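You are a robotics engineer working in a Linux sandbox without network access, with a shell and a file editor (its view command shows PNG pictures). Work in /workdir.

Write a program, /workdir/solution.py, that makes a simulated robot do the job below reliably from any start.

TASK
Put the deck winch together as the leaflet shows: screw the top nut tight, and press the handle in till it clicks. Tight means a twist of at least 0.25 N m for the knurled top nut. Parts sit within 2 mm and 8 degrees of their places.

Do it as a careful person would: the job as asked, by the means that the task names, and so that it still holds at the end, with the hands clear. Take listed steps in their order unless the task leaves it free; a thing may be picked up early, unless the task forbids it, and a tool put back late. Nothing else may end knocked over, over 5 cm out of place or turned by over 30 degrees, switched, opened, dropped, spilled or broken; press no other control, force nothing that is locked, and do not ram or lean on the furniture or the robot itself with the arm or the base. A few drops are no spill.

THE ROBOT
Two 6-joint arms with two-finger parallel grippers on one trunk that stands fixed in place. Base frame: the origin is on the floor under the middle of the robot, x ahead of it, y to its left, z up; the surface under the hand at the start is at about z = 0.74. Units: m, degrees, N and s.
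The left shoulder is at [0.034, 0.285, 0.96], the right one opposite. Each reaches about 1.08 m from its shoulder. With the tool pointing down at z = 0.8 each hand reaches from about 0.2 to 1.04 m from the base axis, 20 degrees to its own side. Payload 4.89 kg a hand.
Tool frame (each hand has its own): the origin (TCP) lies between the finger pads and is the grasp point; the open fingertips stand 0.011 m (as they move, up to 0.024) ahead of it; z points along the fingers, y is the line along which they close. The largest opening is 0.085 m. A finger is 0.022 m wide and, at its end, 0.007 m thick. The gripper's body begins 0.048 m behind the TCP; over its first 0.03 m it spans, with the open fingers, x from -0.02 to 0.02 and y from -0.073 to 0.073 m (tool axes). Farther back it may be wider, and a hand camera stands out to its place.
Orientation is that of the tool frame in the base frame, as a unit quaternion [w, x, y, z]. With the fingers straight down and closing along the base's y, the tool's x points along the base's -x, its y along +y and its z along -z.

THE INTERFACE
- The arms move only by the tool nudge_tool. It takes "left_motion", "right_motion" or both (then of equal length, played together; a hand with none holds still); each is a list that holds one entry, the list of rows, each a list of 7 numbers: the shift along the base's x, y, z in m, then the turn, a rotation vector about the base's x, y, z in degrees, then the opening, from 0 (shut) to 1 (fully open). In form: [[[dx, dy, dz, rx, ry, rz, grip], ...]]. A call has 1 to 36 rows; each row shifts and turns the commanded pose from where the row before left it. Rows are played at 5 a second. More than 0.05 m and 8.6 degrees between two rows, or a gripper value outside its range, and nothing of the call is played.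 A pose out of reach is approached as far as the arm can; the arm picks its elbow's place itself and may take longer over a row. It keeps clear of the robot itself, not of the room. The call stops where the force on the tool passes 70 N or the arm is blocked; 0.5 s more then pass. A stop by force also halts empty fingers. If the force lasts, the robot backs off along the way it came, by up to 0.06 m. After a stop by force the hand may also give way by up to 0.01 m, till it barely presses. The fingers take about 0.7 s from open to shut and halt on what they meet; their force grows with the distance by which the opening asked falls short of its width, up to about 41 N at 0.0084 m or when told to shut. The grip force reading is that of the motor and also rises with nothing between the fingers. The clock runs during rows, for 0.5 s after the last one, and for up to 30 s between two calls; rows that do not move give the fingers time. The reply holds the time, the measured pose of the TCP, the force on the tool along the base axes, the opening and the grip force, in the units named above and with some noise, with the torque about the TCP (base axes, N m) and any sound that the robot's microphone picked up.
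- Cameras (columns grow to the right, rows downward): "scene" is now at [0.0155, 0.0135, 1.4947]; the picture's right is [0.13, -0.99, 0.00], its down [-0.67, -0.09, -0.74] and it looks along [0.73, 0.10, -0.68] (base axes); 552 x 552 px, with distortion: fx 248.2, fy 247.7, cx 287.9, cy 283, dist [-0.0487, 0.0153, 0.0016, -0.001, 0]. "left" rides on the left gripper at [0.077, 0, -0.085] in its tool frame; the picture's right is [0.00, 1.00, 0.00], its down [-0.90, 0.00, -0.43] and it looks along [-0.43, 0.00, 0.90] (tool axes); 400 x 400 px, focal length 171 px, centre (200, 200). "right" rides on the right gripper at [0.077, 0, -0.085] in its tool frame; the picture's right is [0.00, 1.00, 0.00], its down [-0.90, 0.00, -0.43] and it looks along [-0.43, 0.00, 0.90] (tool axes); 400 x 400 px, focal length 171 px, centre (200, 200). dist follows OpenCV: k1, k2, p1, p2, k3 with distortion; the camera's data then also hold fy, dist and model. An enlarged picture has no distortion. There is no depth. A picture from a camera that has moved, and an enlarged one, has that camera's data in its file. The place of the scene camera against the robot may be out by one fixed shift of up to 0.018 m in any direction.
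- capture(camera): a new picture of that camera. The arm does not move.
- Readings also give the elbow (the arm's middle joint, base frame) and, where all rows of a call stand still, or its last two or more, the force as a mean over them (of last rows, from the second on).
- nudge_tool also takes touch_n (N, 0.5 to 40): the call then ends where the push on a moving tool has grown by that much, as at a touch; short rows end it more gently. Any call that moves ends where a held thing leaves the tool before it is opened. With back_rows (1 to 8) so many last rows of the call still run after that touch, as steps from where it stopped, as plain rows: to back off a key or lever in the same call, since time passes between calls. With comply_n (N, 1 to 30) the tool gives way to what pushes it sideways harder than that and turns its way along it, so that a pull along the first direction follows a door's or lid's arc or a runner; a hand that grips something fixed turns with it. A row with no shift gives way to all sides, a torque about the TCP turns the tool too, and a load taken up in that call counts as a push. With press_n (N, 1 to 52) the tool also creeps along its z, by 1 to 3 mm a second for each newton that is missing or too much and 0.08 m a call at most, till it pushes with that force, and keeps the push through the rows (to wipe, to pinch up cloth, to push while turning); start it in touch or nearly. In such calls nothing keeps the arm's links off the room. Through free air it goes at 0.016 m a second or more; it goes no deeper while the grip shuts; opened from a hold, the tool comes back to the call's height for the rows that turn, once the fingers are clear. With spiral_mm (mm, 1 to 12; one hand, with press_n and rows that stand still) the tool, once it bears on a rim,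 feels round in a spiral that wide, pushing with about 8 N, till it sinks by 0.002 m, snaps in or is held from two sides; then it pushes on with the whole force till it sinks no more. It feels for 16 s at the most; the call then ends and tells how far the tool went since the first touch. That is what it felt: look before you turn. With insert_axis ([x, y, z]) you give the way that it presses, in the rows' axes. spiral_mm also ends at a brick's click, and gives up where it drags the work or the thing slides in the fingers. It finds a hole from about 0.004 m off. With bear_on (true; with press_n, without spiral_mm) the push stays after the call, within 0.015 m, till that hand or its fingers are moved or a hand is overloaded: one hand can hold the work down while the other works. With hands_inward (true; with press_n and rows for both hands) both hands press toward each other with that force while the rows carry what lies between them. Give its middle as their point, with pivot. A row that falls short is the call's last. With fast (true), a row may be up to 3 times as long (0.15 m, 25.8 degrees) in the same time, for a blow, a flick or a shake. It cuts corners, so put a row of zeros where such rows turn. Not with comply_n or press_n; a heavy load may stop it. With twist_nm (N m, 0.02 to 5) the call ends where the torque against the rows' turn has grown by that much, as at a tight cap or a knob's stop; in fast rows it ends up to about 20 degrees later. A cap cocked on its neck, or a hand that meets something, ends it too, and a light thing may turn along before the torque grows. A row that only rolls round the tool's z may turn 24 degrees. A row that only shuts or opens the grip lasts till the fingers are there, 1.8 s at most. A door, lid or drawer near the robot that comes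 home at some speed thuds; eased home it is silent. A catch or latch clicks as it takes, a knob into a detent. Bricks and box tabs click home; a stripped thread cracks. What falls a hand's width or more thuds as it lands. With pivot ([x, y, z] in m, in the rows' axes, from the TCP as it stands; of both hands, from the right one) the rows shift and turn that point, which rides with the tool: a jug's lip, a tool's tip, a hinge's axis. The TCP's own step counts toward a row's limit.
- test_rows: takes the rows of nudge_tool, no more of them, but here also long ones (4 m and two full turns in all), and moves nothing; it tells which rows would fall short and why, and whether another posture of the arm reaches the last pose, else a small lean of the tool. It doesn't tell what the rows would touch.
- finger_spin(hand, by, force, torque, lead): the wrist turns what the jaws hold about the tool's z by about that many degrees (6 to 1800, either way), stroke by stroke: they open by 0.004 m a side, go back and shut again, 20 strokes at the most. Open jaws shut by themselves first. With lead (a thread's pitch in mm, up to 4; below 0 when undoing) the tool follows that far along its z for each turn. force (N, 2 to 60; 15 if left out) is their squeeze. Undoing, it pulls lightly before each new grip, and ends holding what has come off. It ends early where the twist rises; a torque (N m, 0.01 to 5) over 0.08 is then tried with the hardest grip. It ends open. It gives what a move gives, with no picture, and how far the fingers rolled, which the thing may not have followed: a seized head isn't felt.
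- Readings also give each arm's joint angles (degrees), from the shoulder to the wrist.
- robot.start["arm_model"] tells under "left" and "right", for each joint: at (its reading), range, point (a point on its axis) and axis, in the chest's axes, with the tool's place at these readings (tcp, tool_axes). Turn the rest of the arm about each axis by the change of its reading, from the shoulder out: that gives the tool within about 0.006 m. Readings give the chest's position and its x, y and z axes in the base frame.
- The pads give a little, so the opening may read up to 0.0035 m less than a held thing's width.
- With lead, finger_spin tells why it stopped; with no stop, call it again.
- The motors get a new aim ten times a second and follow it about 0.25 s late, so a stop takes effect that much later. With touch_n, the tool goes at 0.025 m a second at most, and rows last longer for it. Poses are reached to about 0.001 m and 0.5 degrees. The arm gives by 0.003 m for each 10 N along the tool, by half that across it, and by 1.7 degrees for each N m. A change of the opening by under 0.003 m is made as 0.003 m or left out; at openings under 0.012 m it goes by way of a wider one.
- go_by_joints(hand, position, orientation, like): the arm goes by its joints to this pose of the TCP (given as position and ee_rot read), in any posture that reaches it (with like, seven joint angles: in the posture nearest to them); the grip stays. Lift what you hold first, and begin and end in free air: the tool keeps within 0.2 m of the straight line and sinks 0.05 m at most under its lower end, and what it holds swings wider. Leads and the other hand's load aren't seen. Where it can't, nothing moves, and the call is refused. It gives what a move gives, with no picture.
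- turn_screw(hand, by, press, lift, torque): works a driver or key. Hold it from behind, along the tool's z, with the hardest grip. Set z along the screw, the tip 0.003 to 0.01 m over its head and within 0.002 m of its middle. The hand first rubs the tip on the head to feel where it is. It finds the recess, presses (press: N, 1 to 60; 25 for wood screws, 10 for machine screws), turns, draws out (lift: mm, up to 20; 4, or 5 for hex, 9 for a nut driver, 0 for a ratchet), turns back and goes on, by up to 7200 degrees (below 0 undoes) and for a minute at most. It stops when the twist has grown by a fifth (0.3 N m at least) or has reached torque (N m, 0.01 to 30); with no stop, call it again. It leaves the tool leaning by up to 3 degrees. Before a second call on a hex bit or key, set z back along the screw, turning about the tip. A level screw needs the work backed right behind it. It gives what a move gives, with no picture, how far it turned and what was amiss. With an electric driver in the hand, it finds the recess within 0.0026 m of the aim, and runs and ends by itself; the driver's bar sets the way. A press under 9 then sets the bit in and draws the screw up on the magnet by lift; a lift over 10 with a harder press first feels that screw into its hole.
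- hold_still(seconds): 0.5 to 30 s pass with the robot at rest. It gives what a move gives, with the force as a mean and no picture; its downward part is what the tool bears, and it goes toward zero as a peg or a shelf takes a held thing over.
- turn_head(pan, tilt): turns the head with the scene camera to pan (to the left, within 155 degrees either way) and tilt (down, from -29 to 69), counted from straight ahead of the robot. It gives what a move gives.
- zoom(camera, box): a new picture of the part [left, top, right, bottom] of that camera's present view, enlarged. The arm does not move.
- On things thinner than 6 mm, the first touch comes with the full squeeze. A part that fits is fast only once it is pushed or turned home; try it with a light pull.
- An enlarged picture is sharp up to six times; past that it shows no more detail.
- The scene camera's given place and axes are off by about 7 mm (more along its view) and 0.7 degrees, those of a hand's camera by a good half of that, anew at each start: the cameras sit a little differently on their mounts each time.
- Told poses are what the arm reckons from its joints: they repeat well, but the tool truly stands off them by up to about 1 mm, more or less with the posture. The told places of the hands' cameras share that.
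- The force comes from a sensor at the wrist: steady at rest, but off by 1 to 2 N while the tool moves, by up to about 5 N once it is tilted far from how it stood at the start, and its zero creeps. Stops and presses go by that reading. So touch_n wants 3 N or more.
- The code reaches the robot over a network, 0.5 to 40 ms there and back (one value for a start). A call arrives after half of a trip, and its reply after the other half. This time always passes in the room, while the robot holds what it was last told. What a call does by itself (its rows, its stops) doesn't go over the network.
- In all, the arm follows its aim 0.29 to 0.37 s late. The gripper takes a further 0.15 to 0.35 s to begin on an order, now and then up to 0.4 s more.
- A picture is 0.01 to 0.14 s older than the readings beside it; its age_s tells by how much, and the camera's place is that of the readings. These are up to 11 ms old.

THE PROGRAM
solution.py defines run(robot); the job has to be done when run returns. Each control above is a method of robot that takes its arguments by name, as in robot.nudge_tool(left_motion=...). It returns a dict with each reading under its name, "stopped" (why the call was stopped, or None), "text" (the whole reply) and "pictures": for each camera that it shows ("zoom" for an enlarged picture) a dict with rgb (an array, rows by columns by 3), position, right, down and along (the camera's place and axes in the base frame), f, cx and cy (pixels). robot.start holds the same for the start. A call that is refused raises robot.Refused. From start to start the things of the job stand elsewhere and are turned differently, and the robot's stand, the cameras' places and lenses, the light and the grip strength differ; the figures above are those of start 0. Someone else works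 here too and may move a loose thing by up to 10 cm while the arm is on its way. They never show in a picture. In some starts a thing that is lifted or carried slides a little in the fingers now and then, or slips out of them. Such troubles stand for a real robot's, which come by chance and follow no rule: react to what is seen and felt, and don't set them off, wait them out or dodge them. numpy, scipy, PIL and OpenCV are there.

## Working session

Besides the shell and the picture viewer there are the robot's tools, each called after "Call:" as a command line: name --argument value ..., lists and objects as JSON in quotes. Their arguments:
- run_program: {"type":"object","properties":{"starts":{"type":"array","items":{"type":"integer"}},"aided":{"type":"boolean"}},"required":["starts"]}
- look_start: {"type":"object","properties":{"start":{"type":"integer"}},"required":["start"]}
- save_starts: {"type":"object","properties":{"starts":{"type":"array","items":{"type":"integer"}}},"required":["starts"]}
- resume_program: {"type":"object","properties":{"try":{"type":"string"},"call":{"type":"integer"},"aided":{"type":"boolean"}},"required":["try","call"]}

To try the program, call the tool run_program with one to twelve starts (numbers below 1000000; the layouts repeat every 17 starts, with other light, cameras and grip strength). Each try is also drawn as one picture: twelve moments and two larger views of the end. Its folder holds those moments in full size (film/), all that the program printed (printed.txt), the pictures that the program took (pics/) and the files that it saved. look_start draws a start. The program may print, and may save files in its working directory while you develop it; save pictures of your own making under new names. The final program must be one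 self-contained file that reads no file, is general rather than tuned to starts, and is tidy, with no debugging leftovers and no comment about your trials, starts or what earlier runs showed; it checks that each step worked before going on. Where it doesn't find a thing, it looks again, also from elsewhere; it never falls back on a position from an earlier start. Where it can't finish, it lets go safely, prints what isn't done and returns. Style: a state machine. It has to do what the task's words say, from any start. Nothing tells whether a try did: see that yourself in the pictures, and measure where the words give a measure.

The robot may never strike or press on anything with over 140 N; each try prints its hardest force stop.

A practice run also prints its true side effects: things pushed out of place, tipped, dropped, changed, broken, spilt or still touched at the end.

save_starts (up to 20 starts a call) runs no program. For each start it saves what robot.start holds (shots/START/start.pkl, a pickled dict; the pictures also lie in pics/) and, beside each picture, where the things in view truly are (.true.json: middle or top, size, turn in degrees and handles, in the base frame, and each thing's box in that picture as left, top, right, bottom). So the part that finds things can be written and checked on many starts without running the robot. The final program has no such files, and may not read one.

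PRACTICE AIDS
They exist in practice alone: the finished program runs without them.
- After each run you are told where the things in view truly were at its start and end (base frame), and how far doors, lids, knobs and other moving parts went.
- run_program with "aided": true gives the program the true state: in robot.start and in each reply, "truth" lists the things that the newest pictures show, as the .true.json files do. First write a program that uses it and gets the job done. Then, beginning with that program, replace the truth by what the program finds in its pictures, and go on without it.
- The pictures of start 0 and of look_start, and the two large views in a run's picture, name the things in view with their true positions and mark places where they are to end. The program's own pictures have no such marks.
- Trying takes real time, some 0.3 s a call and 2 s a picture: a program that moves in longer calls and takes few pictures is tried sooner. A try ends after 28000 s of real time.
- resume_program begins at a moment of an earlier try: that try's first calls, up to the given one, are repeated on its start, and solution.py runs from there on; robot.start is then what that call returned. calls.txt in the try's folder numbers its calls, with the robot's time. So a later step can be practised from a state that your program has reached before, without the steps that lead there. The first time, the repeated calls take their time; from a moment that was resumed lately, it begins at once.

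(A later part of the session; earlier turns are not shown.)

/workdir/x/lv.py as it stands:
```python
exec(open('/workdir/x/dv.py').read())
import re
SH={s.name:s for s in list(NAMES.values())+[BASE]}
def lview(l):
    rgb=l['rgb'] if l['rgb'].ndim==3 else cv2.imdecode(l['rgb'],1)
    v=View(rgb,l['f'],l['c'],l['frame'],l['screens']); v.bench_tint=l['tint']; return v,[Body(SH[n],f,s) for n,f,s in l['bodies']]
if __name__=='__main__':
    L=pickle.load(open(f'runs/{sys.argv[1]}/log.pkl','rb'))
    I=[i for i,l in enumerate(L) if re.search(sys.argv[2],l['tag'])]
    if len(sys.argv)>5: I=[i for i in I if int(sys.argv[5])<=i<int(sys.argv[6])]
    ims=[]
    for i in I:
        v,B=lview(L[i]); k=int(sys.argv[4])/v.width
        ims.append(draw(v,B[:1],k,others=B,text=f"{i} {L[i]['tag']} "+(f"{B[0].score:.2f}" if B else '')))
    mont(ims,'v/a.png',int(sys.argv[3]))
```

```bash
cd /workdir && cat src/g_plan.py
```

```text
# ---------------------------------------------------------------- the leaflet's steps, and how to hold each part

@dataclass(eq=False)
class Grasp:
    """A pose of the tool in a part's frame, the part's width between the pads, and how poor a hold that is.

    A part that may swivel as the pads close on it can end up narrower by its give.
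    A makeshift grasp is made for the part just as it lies, and is not tried at the part's likenesses.
    """
    frame: np.ndarray
    width: float
    cost: float = 0.0
    give: float = 0.0
    makeshift: bool = False


NO_LEAN = ((0, 0),)
SLIGHT_LEANS = ((0, 0), (0, 5), (3, 6), (10, 0), (20, 3), (30, 6))
STEEP_LEANS = ((38, 7), (46, 7), (55, 7))
LEANS = SLIGHT_LEANS + STEEP_LEANS
LOW_LEANS = ((0, 0), (0, 7.5), (20, 7.5), (35, 7))
CENTRED_LEANS = ((0, 0), (20, 0), (35, 0), (46, 0), (55, 0))
RIGHTING_LEANS = ((20, -4), (35, -6))


def pinches(width, low, at=0, azimuths=(0,), leans=LEANS, cost=0.0, lie=np.eye(4), give=0):
    """Grasps across an upright line at so many mm along a part's x, with the pads reaching as low as given.

    Each lean of the tool comes with the mm by which that line passes the middle of the fingertips.
    All this is counted with the part laid as its lie tells.
    """
    grasps = []
    for azimuth, (lean, aside) in itertools.product(azimuths, sorted({*leans, *((-a, -b) for a, b in leans)})):
        height = low + (11 * np.sign(lean) - aside) * np.sin(np.radians(lean))
        tips = shift(np.array([at, 0, height]) * MM) @ sight_line(azimuth, lean)
        frame = inverse(lie) @ tips @ shift([-aside * MM, 0, -fingertip(width * MM)])
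        grasps.append(Grasp(frame, width * MM, cost + abs(lean) / 60 + abs(aside) / 30, give * MM))
    return grasps


def on_its_side(roll, middle):
    """The pose of a part rolled about its x, with the section at so many mm of its height brought to the origin."""
    return turn(roll * X) @ shift(-middle * MM * Z)


def rolled_over(diameter, height, spin=0):
    """Grasps of a round part that lies on its side: across it, and by its two ends."""
    lie, low = on_its_side(90, height / 2) @ turn(spin * Z), max(1.2 - diameter / 2, -10.5)
    return [*pinches(diameter, low, leans=LOW_LEANS + RIGHTING_LEANS, cost=0.3, lie=turn(90 * Z) @ lie),
            *pinches(height, low, leans=LOW_LEANS, cost=0.4, lie=lie),
            *pinches(diameter, -diameter / 5, leans=LOW_LEANS[:2], cost=0.8, lie=turn(90 * Z) @ lie),
            *pinches(height, -1, leans=LOW_LEANS[:2], cost=0.8, lie=lie)]


def makeshifts(part):
    """Rough grasps from all sides, for a part that lies where no proper one can be had."""
    reach, thinnest = part.shape.size / 8, min(part.shape.high - part.shape.low)
    for yaw, lean, sway, aside, depth in itertools.product(range(0, 360, 15), range(-40, 41, 20), (-15, 0, 15),
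                                                           (-10, -6, 0, 6, 10), (0, reach)):
        tips = shift(part.middle) @ sight_line(yaw, lean) @ turn(sway * X) @ shift([aside * MM, 0, depth])
        points = within(tips, part.points)
        points = points[(abs(points[:, 0]) < 11 * MM) & (points[:, 2] < 0)]
        ends = points[:, 1].min(), points[:, 1].max()
        near, far = (points[abs(points[:, 1] - end) < 0.3 * MM].mean(0) for end in ends)
        width, skew = far[1] - near[1], angle(far - near, Y)
        if skew < 55 and width < 0.07:
            frame = inverse(part.frame) @ tips @ shift([0, near[1] + width / 2, -fingertip(width)])
            cost = skew / 15 + abs(lean) / 60 + abs(aside) / 30 + 1 - depth / reach
            yield Grasp(frame, width, cost, max(width - thinnest, 0), makeshift=True)


def both_ways(*azimuths):
    return azimuths + tuple(-azimuth for azimuth in azimuths)


PAWL_ON_FLANK = turn(PAWL_TAPER * Y) @ on_its_side(90, 10)
PAWL_ON_END = turn(-90 * Y) @ on_its_side(90, 10)
GRASPS = {
    AXLE: [*pinches(10, 12.5),
           *pinches(10, 17, cost=0.3),
           *pinches(10, 6, leans=[(32, -6.3), (44, -5.5)], cost=0.5),
           *rolled_over(10, 28)],
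    GEAR: [*pinches(28.2, 2.5, azimuths=[15], leans=SLIGHT_LEANS),
           *pinches(28.2, 7, azimuths=[15], leans=SLIGHT_LEANS, cost=0.6),
           *pinches(28.2, -3, azimuths=[15], leans=STEEP_LEANS),
           *pinches(28.2, 0.8, azimuths=[15], leans=[(38, 6), (46, 6)], cost=0.3),
           *rolled_over(28.2, 14),
           *rolled_over(28.2, 14, spin=15)],
    PAWL: [*pinches(17.6, 10, at=4.25, azimuths=both_ways(90)),
           *pinches(9, 8, azimuths=(0, 180), cost=0.5),
           *pinches(17.6, 3, at=4.25, azimuths=both_ways(90), leans=[(38, 5), (46, 5), (55, 5)]),
           *pinches(17.6, 15, at=4.25, azimuths=both_ways(90), leans=NO_LEAN, cost=0.6),
           *pinches(9, 15, azimuths=(0, 180), leans=NO_LEAN, cost=1),
           *pinches(17.2, 2.8, at=4.25, azimuths=both_ways(73.5, 106.5), leans=[(32, -7.9)], cost=1),
           *pinches(17, 6, at=4.2, azimuths=both_ways(65, 115), cost=1, give=8),
           *pinches(14, 6, at=3.6, azimuths=both_ways(40, 140), cost=1.2, give=5),
           *pinches(9.6, 6, azimuths=both_ways(16.5, 163.5), cost=1),
           *pinches(9, 1.5, azimuths=(0, 180), leans=[(45, -6.3)], cost=1),
           *pinches(20, -3.8, at=1, azimuths=(0, 180), leans=LOW_LEANS, cost=0.3, lie=PAWL_ON_FLANK),
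           *pinches(20, -1, azimuths=(0, 180), leans=LOW_LEANS, cost=0.9, lie=PAWL_ON_FLANK),
           *pinches(17.2, -4.2, at=4, azimuths=both_ways(90), leans=LOW_LEANS[:3], cost=1.2, lie=PAWL_ON_FLANK),
           *pinches(20, -3.3, azimuths=(0, 180), leans=LOW_LEANS, cost=1, lie=PAWL_ON_END),
           *pinches(9, -3.3, azimuths=both_ways(90), leans=LOW_LEANS, cost=1, lie=PAWL_ON_END)],
    WASHER: [*pinches(42.5, 0),
             *pinches(42.5, 1, cost=0.4),
             *rolled_over(42.5, 5)],
    BEARING: [*pinches(36, 6),
              *pinches(36, 13, cost=0.1),
              *rolled_over(36, 22)],
    SPACER: [*pinches(34, 2.5, leans=SLIGHT_LEANS),
             *pinches(34, 1, leans=STEEP_LEANS),
             *rolled_over(34, 12)],
    DRUM: [*pinches(60, 66, leans=SLIGHT_LEANS),
           *pinches(60, 49, leans=[(62, 7)], give=3),
           *pinches(60, 48, leans=STEEP_LEANS[1:], cost=0.6, give=3),
           *pinches(60, -10, leans=NO_LEAN, cost=0.5, lie=turn(90 * Z) @ on_its_side(90, 61.5), give=6)],
    RING: [*pinches(58, 1.5),
           *rolled_over(58, 8)],
    NUT: [*pinches(39.5, 2.5, leans=SLIGHT_LEANS),
          *pinches(39.5, 0.8, leans=STEEP_LEANS),
          *rolled_over(39.5, 12),
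          *pinches(39.5, 1, cost=0.1, lie=turn_about(NUT.middle, 180 * X))],
    HANDLE: [*pinches(20.5, 19, at=55, azimuths=(0, 180)),
             *pinches(26.4, 60, at=CRANK, azimuths=both_ways(90), leans=CENTRED_LEANS, cost=0.6),
             *[grasp for roll, low, at in itertools.product((90, -90), (-9, -3), (65, 90, 115))
               for grasp in pinches(12, low, at, azimuths=(0, 180), cost=abs(at - 90) / 80 + (low + 9) / 20,
                                    lie=on_its_side(roll, 29))]]}
HUB_GRASPS = pinches(30, 21, azimuths=(0, 180), leans=NO_LEAN)
POOREST_FOR_SEATING = {NUT: 0, PAWL: 0.99, DRUM: 0.75}


@cache
def likenesses(shape):
    """The turns that make no difference to a part."""
    spins = [turn(degrees * Z) for degrees in range(0, 360, shape.period or 15)]
    flips = [] if shape in (DRUM, NUT, HANDLE) else [turn_about(shape.middle, 180 * X) @ spin for spin in spins]
    return spins + flips


@dataclass(eq=False)
class Goal:
    """Where a part is to be put, how far above that it starts to go in or on, and what is left to do from there."""
    body: Body
    entry: float = 0.0
    cost: float = 0.0


@dataclass(eq=False)
class Step:
    """A part's seat on the base and the height at which it starts to go in or on, in mm, and its heading."""
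    shape: Shape
    place: tuple
    mouth: float = 133.5
    yaw: float = 0

    def goal(self, base):
        seat = Body(self.shape, base.frame @ shift(np.array(self.place) * MM) @ turn(self.yaw * Z))
        return Goal(seat, (self.mouth - self.place[2]) * MM)


STEPS = [Step(AXLE, (0, 32, 24), 34), Step(AXLE, (0, -32, 24), 34),
         Step(GEAR, (0, 32, 34), 52), Step(GEAR, (0, -32, 34), 52),
         Step(PAWL, (33, 0, 24), 32, -90), Step(PAWL, (-33, 0, 24), 32, 90),
         Step(WASHER, (0, 0, 50)), Step(BEARING, (0, 0, 55)), Step(SPACER, (0, 0, 77)), Step(BEARING, (0, 0, 89)),
         Step(DRUM, (0, 0, 25)), Step(RING, (0, 0, 113)), Step(NUT, (0, 0, 121.3)), Step(HANDLE, (0, 0, 116), yaw=-90)]
HOVER = 0.025


@dataclass
class Stance:
    """A pose of the tool at a part, how far the jaws can open there, and how awkward it is."""
    tool: np.ndarray = None
    opening: float = 0.0
    cost: float = np.inf

    def __bool__(self):
        return self.tool is not None


@dataclass
class Transfer:
    """A way to take a part and put it somewhere else."""
    arm: Arm = None
    grasp: Grasp = None
    goal: Goal = None
    pick: Stance = None
    put: Stance = None
    cost: float = np.inf

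    def __bool__(self):
        return self.arm is not None


def best_stance(arm, clutter, body, grasp, rise, slacks, bound=np.inf):
    """The least awkward way for a hand to come straight down on a grasp of a body, if one costs less than the bound."""
    best = Stance(cost=bound)
    turns = [np.eye(4)] if grasp.makeshift else likenesses(body.shape)
    tools = [tool for likeness in turns if (tool := body.frame @ likeness @ grasp.frame)[2, 2] < -0.4]
    for cost, tool in sorted(((arm.reluctance(tool), tool) for tool in tools), key=lambda option: option[0]):
        if cost >= best.cost:
            break
        lifted = [shift(height * Z) @ tool for height in np.linspace(0, rise, int(rise / 0.02) + 2)]
        postures = [solve(place, arm.side) for place in lifted]
        if (clutter.hand_height(tool, grasp.width) < 0.4 * MM
                or not all(in_limits(joints) and clutter.arm_gap(joints, arm.side) > 0.012 for joints in postures)):
            continue
        cost += 0.5 * (clutter.distance(carry(lifted[-1], np.linspace(0.3, 1, 12)[:, None] * MOUNT[:3, 3])) < 6 * MM)
        for rank, slack in enumerate(slacks):
            opening, gap = min(grasp.width + slack, WIDEST), np.inf
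            for place, width in [(place, opening) for place in lifted] + [(tool, grasp.width)]:
                gap = min(gap, clutter.hand_gap(place, width))
                total = cost + 0.25 * rank + 0.6 * ramp(gap, 4 * MM, MM)
                if gap < 0.7 * MM or total >= best.cost:
                    break
            else:
                best = Stance(tool, opening, total)
    return best


def pick_stance(arm, clutter, part, grasp, bound=np.inf):
    """The best stance for taking a part, with the jaws as wide as there is room for."""
    return best_stance(arm, clutter, part, grasp, 2 * HOVER, (0.016, 0.010, 0.005), bound)


def put_stance(arm, clutter, goal, grasp, bound=np.inf):
    """The best stance for putting a part at a goal and letting go of it there."""
    return best_stance(arm, clutter, goal.body, grasp, goal.entry + HOVER, (0.007,), bound)


def best_transfer(clutter, part, goals, grasps=None):
    """The best way for either arm to carry a part to one of the goals in one hold."""
    best = Transfer()
    for grasp, arm in itertools.product(sorted(grasps or GRASPS[part.shape], key=lambda grasp: grasp.cost), clutter):
        if pick := pick_stance(arm, clutter[arm], part, grasp, best.cost - grasp.cost - 0.05):
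            for goal in goals:
                too_poor = goal.entry and grasp.cost > POOREST_FOR_SEATING.get(part.shape, np.inf)
                spent = grasp.cost + pick.cost + goal.cost
                if not too_poor and (put := put_stance(arm, clutter[arm], goal, grasp, best.cost - spent - 0.05)):
                    best = Transfer(arm, grasp, goal, pick, put, spent + put.cost)
    return best


def free_spot(bench, part):
    """A place on the bench, within reach of both hands, with room round it for a part."""
    places = np.array(list(itertools.product(np.arange(0.5, 0.72, 0.02), np.arange(-0.24, 0.25, 0.02), [TABLE])))
    room = KDTree(np.concatenate([body.points[::5, :2] for body in bench.bodies(part)])).query(places[:, :2])[0]
    return places[(np.minimum(room, part.shape.size / 2 + 0.07) - 0.1 * length(places - bench.base.middle)).argmax()]


def as_it_lies(part, spot):
    """Goals that leave a part tipped as it is, at a spot and headed in various ways."""
    foot = np.r_[part.middle[:2], part.bottom]
    return [Goal(part.moved(shift(spot) @ turn(yaw * Z) @ shift(-foot))) for yaw in range(0, 360, 30)]


def standing(part, spot):
    """Goals at which a part stands upright at a spot."""
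    return [Goal(Body(part.shape, shift(spot) @ turn(yaw * Z))) for yaw in range(0, max(part.shape.period, 1), 45)]


def on_edge(spot):
    """Goals at which the nut stands on its rim, half way through being turned over."""
    return as_it_lies(Body(NUT, turn(90 * X)), spot)


def in_socket(seat):
    """Goals at which the handle stands in its socket but still points elsewhere."""
    return [Goal(Body(HANDLE, seat.body.frame @ turn(yaw * Z)), seat.entry) for yaw in range(-180, 0, 30)]


def plan(bench, part, seat):
    """The next transfer on a part's way to its seat, with as few halts on that way as may be."""
    clutter = bench.clutter_by_arm(part)
    spot, goals = free_spot(bench, part), [seat]
    upright = in_socket(seat) if part.shape is HANDLE else standing(part, spot)
    for halts in [], upright, on_edge(spot) if part.shape is NUT else [], as_it_lies(part, spot):
        for halt in halts:
            halt.cost = 1 + best_transfer(clutter, halt.body, goals).cost
        goals += [halt for halt in halts if halt.cost < np.inf]
        if transfer := best_transfer(clutter, part, goals):
            return transfer
    return Transfer()


def plan_removal(bench, part):
    """A transfer that takes a part to a free spot, in whatever attitude that may be done."""
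    clutter, spot = bench.clutter_by_arm(part), free_spot(bench, part)
    upright = [] if part.shape is HANDLE else standing(part, spot)
    return best_transfer(clutter, part, upright) or best_transfer(clutter, part, as_it_lies(part, spot + 3 * MM * Z))


def plan_rescue(bench, part):
    """A transfer that takes a part out of a tight place by whatever hold there is."""
    clutter, spot = bench.clutter_by_arm(part), free_spot(bench, part)
    return best_transfer(clutter, part, as_it_lies(part, spot + 3 * MM * Z), makeshifts(part))


def plan_swing(bench, handle, seat):
    """The arm and the poses by which a hand on the handle's hub turns it to point the way of its seat."""
    pointing = heading(handle.frame[:3, 0])
    shortest = wrap(heading(seat.frame[:3, 0]) - pointing)
    swings = [swing for swing in (shortest, shortest - 360 * np.sign(shortest)) if abs(swing) < 200]
    options = []
    for arm, grasp, swing in itertools.product(bench.arms, HUB_GRASPS, swings):
        start = shift(handle.frame[:3, 3]) @ turn(pointing * Z) @ grasp.frame
        arc = [turn_about(seat.frame[:3, 3], degrees * Z) @ start
               for degrees in np.linspace(0, swing, int(abs(swing) / 5) + 2)]
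        options.append((max(strain(solve(tool, arm.side)) for tool in arc), arm, arc))
    cost, arm, arc = min(options, key=lambda option: option[0])
    if cost == np.inf:
        raise Trouble('no hand can turn the handle')
    return arm, arc


def plan_press(bench, handle):
    """The arm and the pose by which shut fingers best bear on the handle's hub."""
    crown, options = carry(handle.frame, [-2 * MM, 0, 39 * MM]), []
    for arm, yaw in itertools.product(bench.arms, range(0, 360, 30)):
        tool = shift(crown + fingertip(0) * Z) @ sight_line(yaw, 0)
        options.append((strain(solve(shift(HOVER * Z) @ tool, arm.side)) + abs(tool[0, 0]) / 5, arm, tool))
    return min(options, key=lambda option: option[0])[1:]


def under_way(part, goal):
    """Whether a round part is already on its shaft or in its hole, so that it only has to go on down."""
    return (goal.entry and part.shape.period < 360 and angle(part.axis, Z) < 20
            and length((part.middle - goal.body.middle)[:2]) < part.shape.size / 12)


def overhangs(body, part):
    """Whether some of a body lies over a part."""
    undersides, tops = body.points[body.skyward < -0.5], part.points[part.skyward > 0.5]
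    distances, nearest = KDTree(tops[:, :2]).query(undersides[:, :2])
    return ((distances < part.shape.spacing / 2) & (undersides[:, 2] > tops[nearest, 2] - 2 * MM)).sum() > 5


def cover(bench, part):
    """A loose thing that lies on a part, if there is one."""
    return next((body for body in bench.loose if body is not part and overhangs(body, part)), None)


def intruder(bench, part, seat):
    """The loose thing, other than a part itself, that lies on the winch nearest to the part's seat, if any does."""
    strays = [body for body in bench.loose if body is not part and length((body.middle - bench.base.middle)[:2]) < 0.07]
    return min(strays, key=lambda body: length(body.middle - seat.body.middle), default=None)


def neighbours(bench, part):
    """The loose things within a hand's reach of a part, the nearest first."""
    tree = KDTree(part.points)
    gaps = {body: tree.query(body.points)[0].min() for body in bench.loose if body is not part}
    return sorted((body for body in gaps if gaps[body] < 0.05), key=gaps.get)


def obstacle(bench, part):
    """The loose thing that keeps the hands from a part, if it is a loose one."""
    clutter = bench.clutter_by_arm(*bench.loose)
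    free = best_transfer(clutter, part, [Goal(part)])
    gaps = {body: Clutter([body], TRUNK).hand_gap(free.pick.tool, free.pick.opening)
            for body in bench.loose if free and body is not part}
    return min((body for body in gaps if gaps[body] < 0.01), key=gaps.get, default=None)


def remedies(bench, part, seat):
    """What may be moved to clear a part's way to its seat, and by which kinds of plan, the likeliest first."""
    yield cover(bench, part) or intruder(bench, part, seat), (plan_removal, plan_rescue)
    yield part, (plan_removal,)
    yield obstacle(bench, part), (plan_removal,)
    yield part, (plan_rescue,)
    for body in neighbours(bench, part):
        yield body, (plan_removal, plan_rescue)
```

```bash
cd /workdir && cat src/h_job.py; cat x/sp.py
```

```text
# ---------------------------------------------------------------- the state machine

HEAD_SIGHTS = [(0, 43), (12, 48), (-12, 38)]
CALIBRATION_SIGHTS = [(0, 0), (60, 30), (0, 62), (-50, 15), (-95, 45), (-160, 15)]
DOWN = [0, 0, -1]
NUT_TORQUE = 0.42
PATIENCE = 16
MOST_TURNS = 400


class Assembly:
    """The job as a state machine: each state is a method that returns the next state, or None at the end.

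    Once:            find_base > calibrate > search
    For each part:   locate > approach > grasp > carry (> gauge) > insert > inspect > next_step
    For the nut:     insert > screw_nut > inspect
    For the handle:  insert > locate (> swing_handle) > press_handle > locate > next_step
    To change holds: carry > set_down > locate
    In trouble:      make_room > approach, or recover (> put_aside)
    At the end:      finish
    """

    def __init__(self, robot):
        self.robot, self.bench = robot, Bench(robot)
        self.steps = list(STEPS)
        self.setbacks = 0
        self.last_place = self.part = self.transfer = None
        self.gauged = self.fastened = False

    @property
    def arm(self):
        return self.transfer.arm

    @property
    def shape(self):
        return self.steps[0].shape

    @property
    def seat(self):
        return self.steps[0].goal(self.bench.base)

    def run(self):
        state, turns = self.find_base, 0
        while state:
            turns += 1
            try:
                state = state() if turns <= MOST_TURNS else self.finish()
            except (Trouble, self.robot.Refused) as trouble:
                state = self.setback(trouble, self.recover)
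        if self.steps:
            print('Not done:', ', '.join(step.shape.name for step in self.steps))
        else:
            print('The winch is together, its nut is tight and its handle has clicked in.')

    def try_again(self, state):
        """Goes on with a state, unless the present step has taken too many goes."""
        self.setbacks += 1
        return state if self.setbacks < PATIENCE else self.finish

    def setback(self, reason, remedy):
        print(f'Setback: {reason}.')
        return self.try_again(remedy)

    # ---- getting to know the bench

    def find_base(self):
        """Takes the arms out of the head's view and looks for the base."""
        for arm in self.bench.arms:
            self.bench.park(arm)
        for pan, tilt in HEAD_SIGHTS:
            if self.bench.overview(pan, tilt):
                break
        return self.calibrate if self.bench.base else self.setback('the winch base is not in sight', self.find_base)

    def calibrate(self):
        """Sights the base's screws from many sides with both hands, and then measures the furniture."""
        sightings = [sighting for arm in self.bench.arms for yaw, tilt in CALIBRATION_SIGHTS
                     for sighting in self.bench.sight_screws(arm, yaw + 20 * self.setbacks, tilt)]
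        if not self.bench.calibrate(sightings):
            return self.setback('the base was not seen well enough', self.find_base)
        self.bench.survey()
        return self.search

    def search(self):
        """Looks for every part that is still to be fitted and whose place is not known."""
        wanted, place = [step.shape for step in self.steps], self.last_place
        last_over_its_seat = place is not None and length((place - self.seat.body.middle)[:2]) < 0.03
        if last_over_its_seat and self.shape in self.bench.missing(wanted):
            self.bench.trace(self.seat)
        if self.bench.missing(wanted):
            self.bench.search(wanted, place)
        if self.bench.lying(self.shape):
            return self.locate
        self.bench.mirages.clear()
        self.setbacks += 3
        return self.setback(f'no {self.shape.name} is in sight', self.search)

    # ---- fetching a part

    def locate(self):
        """Measures the wanted part from close by, and decides what it needs next."""
        if not self.bench.lying(self.shape):
            return self.search
        guess = self.bench.lying(self.shape)[0]
        self.last_place = guess.middle
        self.part = self.bench.study(guess)
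        if not self.part:
            return self.setback(f'the {self.shape.name} is not where it was seen', self.search)
        if self.shape is HANDLE and length(self.part.frame[:3, 3] - self.seat.body.frame[:3, 3]) < 0.011:
            if apart(self.part, self.seat.body)[1] > 7:
                return self.swing_handle
            return self.next_step if self.fastened else self.press_handle
        if (self.fastened or self.shape is not NUT) and close_to(self.part, self.seat.body, 1.8 * MM, 6):
            return self.next_step
        if cover(self.bench, self.part):
            return self.make_room
        self.transfer = plan(self.bench, self.part, self.seat)
        return self.approach if self.transfer else self.make_room

    def make_room(self):
        """Where a part has no way to its seat, moves a thing that is in its way, or gets the part into the open."""
        bench = self.bench
        for guess, planners in remedies(bench, self.part, self.seat):
            body = guess in bench.loose and (guess if guess is self.part else bench.study(guess))
            for planner in planners:
                if transfer := body and planner(bench, body):
                    self.part, self.transfer = body, transfer
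                    return self.approach
        bench.forget_around(self.part.middle)
        return self.setback(f'no hand gets at the {self.shape.name}', self.search)

    def approach(self):
        """Brings the open hand over the part, and looks whether that is still in its place."""
        arm, part, pick = self.arm, self.part, self.transfer.pick
        arm.tried += [solve(stance.tool, arm.side) for stance in (pick, self.transfer.put)]
        arm.set_opening(pick.opening)
        self.bench.go(arm, shift(2 * HOVER * Z) @ pick.tool)
        view, others = arm.photograph(part.middle, part.shape.size + 0.02, colour_weight=0.3), self.bench.bodies(part)
        if Outline(part, view, others).share > 0.4:
            seen = refine(part, [view], freedom((5, 5, 0), (0, 0, 0), view.frame), others)
            if seen.score < LIKELY or not close_to(seen, part, 2.5 * MM, 5):
                return self.setback(f'the {part.shape.name} has moved', self.locate)
        return self.grasp

    def grasp(self):
        """Closes the fingers on the part, checks the width between them, and lifts it."""
        arm, part, grasp = self.arm, self.part, self.transfer.grasp
        tool = self.transfer.pick.tool
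        if arm.glide(tool, 0.004, touch_n=6) and arm.tool[2, 3] > tool[2, 3] + 2 * MM:
            raise Trouble(f'the fingers met something on the way to the {part.shape.name}')
        if part.shape is PAWL and angle(part.axis, Z) > 80 and abs(part.axis @ tool[:3, 1]) < 0.5:
            arm.glide(shift(-3 * MM * Z) @ tool, MM / 2, touch_n=3)  # its thin tip lies flat on the bench
        arm.set_opening(grasp.width - grasp.give - 0.012)
        if not -4 * MM - grasp.give < arm.width - grasp.width < 2 * MM or arm.width < 3 * MM:
            arm.set_opening(self.transfer.pick.opening)
            if part.score < (LIKELY + SURE) / 2:
                self.bench.dismiss(part)
            raise Trouble(f'the fingers did not close on the {part.shape.name}')
        load = Body(part.shape, inverse(arm.tool) @ tool @ inverse(grasp.frame))
        arm.load = load.moved(shift((within(grasp.frame, part.shape.middle) - load.middle) * Y))
        self.bench.loose.remove(part)
        self.transfer.put.tool = self.transfer.put.tool @ inverse(arm.load.frame @ grasp.frame)
        self.gauged = False
        if under_way(part, self.transfer.goal):
            upright = righting(part.axis, part.middle) @ arm.tool
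            self.transfer.put.tool = shift(self.seat.body.middle - part.middle) @ upright
            return self.insert
        arm.rise(2 * HOVER)
        return self.carry

    def carry(self):
        """Brings the part over its goal, and there checks how it sits in the fingers."""
        arm, goal = self.arm, self.transfer.goal
        self.bench.go(arm, shift((goal.entry + HOVER) * Z) @ self.transfer.put.tool)
        if not goal.entry:
            return self.set_down
        trusted = self.gauged or arm.load.shape is not HANDLE and self.bench.load_unmoved(arm)
        return self.insert if trusted else self.gauge

    def gauge(self):
        """Measures a part that may have slid in the fingers, and suits the hand's pose to it."""
        arm, self.gauged = self.arm, True
        if arm.load.shape is not HANDLE:
            self.bench.go(arm, shift(free_spot(self.bench, arm.held) + 0.08 * Z - arm.held.middle) @ arm.tool)
        load = self.bench.gauge_load(arm)
        if load.score < POSSIBLE:
            raise Trouble(f'the {load.shape.name} does not show well in the hand')
        slid, arm.load = load.shape is not HANDLE and not close_to(load, arm.load, 5 * MM, 8), load
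        grasp = Grasp(inverse(load.frame), self.transfer.grasp.width)
        put = put_stance(arm, self.bench.clutter(arm), self.transfer.goal, grasp)
        if slid or not put:
            raise Trouble(f'the {load.shape.name} has slid too far in the fingers')
        self.transfer.put = put
        return self.carry

    # ---- putting it in place

    def height(self):
        """How far the held part is above its goal."""
        return self.arm.tool[2, 3] - self.transfer.put.tool[2, 3]

    def lower(self, height, step):
        """Goes straight down till the part is at a height over its goal; tells whether it touched before."""
        drop = height - self.height()
        return drop < -MM / 2 and self.arm.glide(shift(drop * Z) @ self.arm.true(self.arm.aim), step, touch_n=4)

    def let_go(self):
        """Opens the hand, notes the part where it was left, and draws the hand up."""
        arm, goal = self.arm, self.transfer.goal
        self.part, arm.load = goal.body.moved(shift(max(self.height(), 0) * Z)), None
        self.bench.loose.insert(0, self.part)
        arm.set_opening(self.transfer.put.opening)
        arm.rise(goal.entry + HOVER - self.height())

    def set_down(self):
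        """Lowers the part onto the bench, to be taken anew from there."""
        if not self.arm.glide(shift(6 * MM * Z) @ self.transfer.put.tool, 0.004, touch_n=4):
            self.lower(-6 * MM, MM)
        self.let_go()
        return self.try_again(self.locate)

    def insert(self):
        """Lowers the part into its seat by touch, and feels round for the way in where it catches."""
        arm, entry = self.arm, self.transfer.goal.entry
        deep_enough = 8.5 * MM if self.shape in (NUT, HANDLE) else 4 * MM
        touched = arm.glide(shift(min(entry + 3 * MM, self.height()) * Z) @ self.transfer.put.tool, 0.004, touch_n=4)
        for width in 2, 3, 4, None:
            touched = touched or self.lower(entry - 3 * MM, MM) or self.lower(6 * MM, 3 * MM) or self.lower(-3 * MM, MM)
            if self.height() < deep_enough or not width:
                break
            arm.play([STILL] * 4, press_n=9, spiral_mm=width, insert_axis=DOWN)
            touched = False
        if self.height() > deep_enough:
            arm.rise(entry + HOVER - self.height())
            return self.setback(f'the {self.shape.name} does not go in', self.put_aside if self.gauged else self.gauge)
        if self.shape is NUT:
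            return self.screw_nut
        self.let_go()
        return self.locate if self.shape is HANDLE else self.inspect

    def sits(self):
        """Whether the hand's camera shows the part in its seat."""
        seat, others = self.seat.body, self.bench.bodies(self.part)
        view = self.arm.photograph(seat.middle, seat.shape.size + 0.03, colour_weight=0.4)
        turns = [Body(seat.shape, seat.frame @ turn(yaw * Z)) for yaw in ((0, 10, 20) if seat.shape is GEAR else [0])]
        seen = best_of(refine(guess, [view], freedom((0, 0, 20), (5, 5, 20)), others) for guess in turns)
        return seen.score > LIKELY and close_to(seen, seat, 1.8 * MM, 6)

    def inspect(self):
        """Looks whether the part sits; in doubt it is measured from two sides, and put right if need be."""
        return self.next_step if self.sits() else self.try_again(self.locate)

    def screw_nut(self):
        """Spins the nut down till it is tight. One that is down and spins on freely is on the wrong way up."""
        arm = self.arm
        arm.play([STILL] * 4, press_n=5)
        arm.load = None
        for _ in range(3):
            if arm.order(self.robot.finger_spin, hand=arm.name, by=720, force=20, torque=NUT_TORQUE, lead=2)['stopped']:
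                break
        self.fastened = 'torque asked' in (arm.reply['stopped'] or '')
        spins_freely = not arm.reply['stopped'] and self.height() < 3 * MM
        self.transfer.put.opening = arm.width
        self.let_go()
        if spins_freely:
            self.bench.loose[0] = self.part.turned_over()
        return self.inspect if self.fastened else self.setback('the nut did not come tight', self.locate)

    def swing_handle(self):
        """Turns the handle, which stands loose in its socket, to point as the leaflet shows."""
        part = self.part
        arm, arc = plan_swing(self.bench, part, self.seat.body)
        arm.set_opening(0.046)
        self.bench.go(arm, shift(2 * HOVER * Z) @ arc[0])
        arm.glide(arc[0], 0.004, touch_n=6)
        arm.set_opening(0.02)
        arm.follow(arc[1:], twist_nm=1)
        arm.set_opening(0.046)
        self.bench.loose[self.bench.loose.index(part)] = part.moved(arm.tool @ inverse(arc[0]))
        arm.rise(2 * HOVER)
        return self.try_again(self.locate)

    def press_handle(self):
        """Presses on the hub with shut fingers till the handle clicks in."""
        arm, tool = plan_press(self.bench, self.part)
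        self.transfer = Transfer(arm)
        arm.set_opening(0)
        self.bench.go(arm, shift(HOVER * Z) @ tool)
        arm.glide(shift(-0.01 * Z) @ tool, 0.002, touch_n=4)
        for force in 20, 35, 45, 52, 52:
            arm.play([STILL] * 8, press_n=force)
            self.fastened = any(sound in arm.reply['text'] for sound in ('snap', 'click'))
            if self.fastened:
                break
        arm.rise(HOVER + 0.01)
        return self.locate if self.fastened else self.setback('the handle did not click in', self.locate)

    def next_step(self):
        """Books the part as fitted and turns to the next one."""
        print(f'The {self.shape.name} is in place.')
        self.bench.loose.remove(self.part)
        self.bench.fitted.append(self.seat.body)
        self.steps.pop(0)
        self.setbacks, self.fastened = 0, False
        for arm in self.bench.arms:
            arm.tried.clear()
        return self.locate if self.steps else self.finish

    # ---- when something goes wrong, and at the end

    def recover(self):
        """Frees the hands: a part still held is put down, one that is gone is looked for."""
        for arm in self.bench.arms:
            if arm.load and arm.width > arm.opening + 4 * MM:
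                return self.put_aside
            if arm.load:
                self.last_place, arm.load = arm.held.middle, None
            if arm.width > arm.opening + 2 * MM:
                arm.set_opening(arm.width + 0.008)
            if arm.tool[2, 3] < TABLE + 0.06:
                arm.rise(2 * HOVER)
        if self.bench.doubt:
            return self.find_base
        return self.search if len(self.bench.loose) < len(self.steps) else self.locate

    def put_aside(self):
        """Carries the held part to a free spot, to be taken anew from there."""
        arm, clutter = self.arm, self.bench.clutter(self.arm)
        held, spot = Grasp(inverse(arm.load.frame), arm.width), free_spot(self.bench, arm.held)
        goals = [] if arm.load.shape is HANDLE else standing(arm.held, spot)
        for choice in goals, as_it_lies(self.part, spot), as_it_lies(arm.held, spot):
            options = [(put, goal) for goal in choice if (put := put_stance(arm, clutter, goal, held))]
            if options:
                put, goal = min(options, key=lambda option: option[0].cost)
                self.transfer = Transfer(arm, held, goal, put=put)
                self.bench.go(arm, shift(HOVER * Z) @ put.tool)
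                return self.set_down
        raise Trouble(f'there is no way to put the {arm.load.shape.name} down')

    def finish(self):
        """Lets go of whatever is still held, on a support, and takes the hands clear."""
        for arm in self.bench.arms:
            try:
                if arm.load:
                    arm.glide(shift((TABLE - arm.held.bottom) * Z) @ arm.tool, 0.003, touch_n=4)
                    arm.load = None
                    arm.set_opening(arm.width + 0.008)
                    arm.rise(2 * HOVER)
                self.bench.park(arm)
            except (Trouble, self.robot.Refused) as trouble:
                print(f'The {arm.name} arm stays where it is: {trouble}.')


def run(robot):
    Assembly(robot).run()
# spots: old against new on the first sweep, all parts known
exec(open('x/lv.py').read().split("if __name__")[0])
sys.path.insert(0,'keep'); new=spots; src=open('keep/c_wfind_028.txt').read(); exec(src[src.index('def accounted_for'):src.index('def covers')]); old=spots
ims=[];tot=np.zeros((2,3),int)
for r in sys.argv[1:]:
    L=pickle.load(open(r,'rb')); S=[l for l in L if l['tag'].startswith('search')][:12]; K=[l for l in L if l['tag'].startswith('locate')]
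    if not K or 'known' not in K[0]: continue
    known=[Body(SH[n],f,s) for n,f,s in K[0]['known']]
    for l in S:
        v,_=lview(l)
        for k,sh in enumerate(([PAWL,AXLE],[RING,BEARING],[NUT,GEAR])):
            a,b=list(old(v,sh,known)),list(new(v,sh,known)); tot[:,k]+=len(a),len(b)
            if len(b)>len(a) and len(ims)<20:
                im=draw(v,[],.7,text=r[5:17]+' '+sh[0].name)
                for p in b: cv2.circle(im,tuple(np.int32(p*.7)),7,(0,0,255),1)
                for p in a: cv2.circle(im,tuple(np.int32(p*.7)),4,(0,255,0),1)
                ims.append(im)
print(tot); mont(ims,'v/a.png',5)
```

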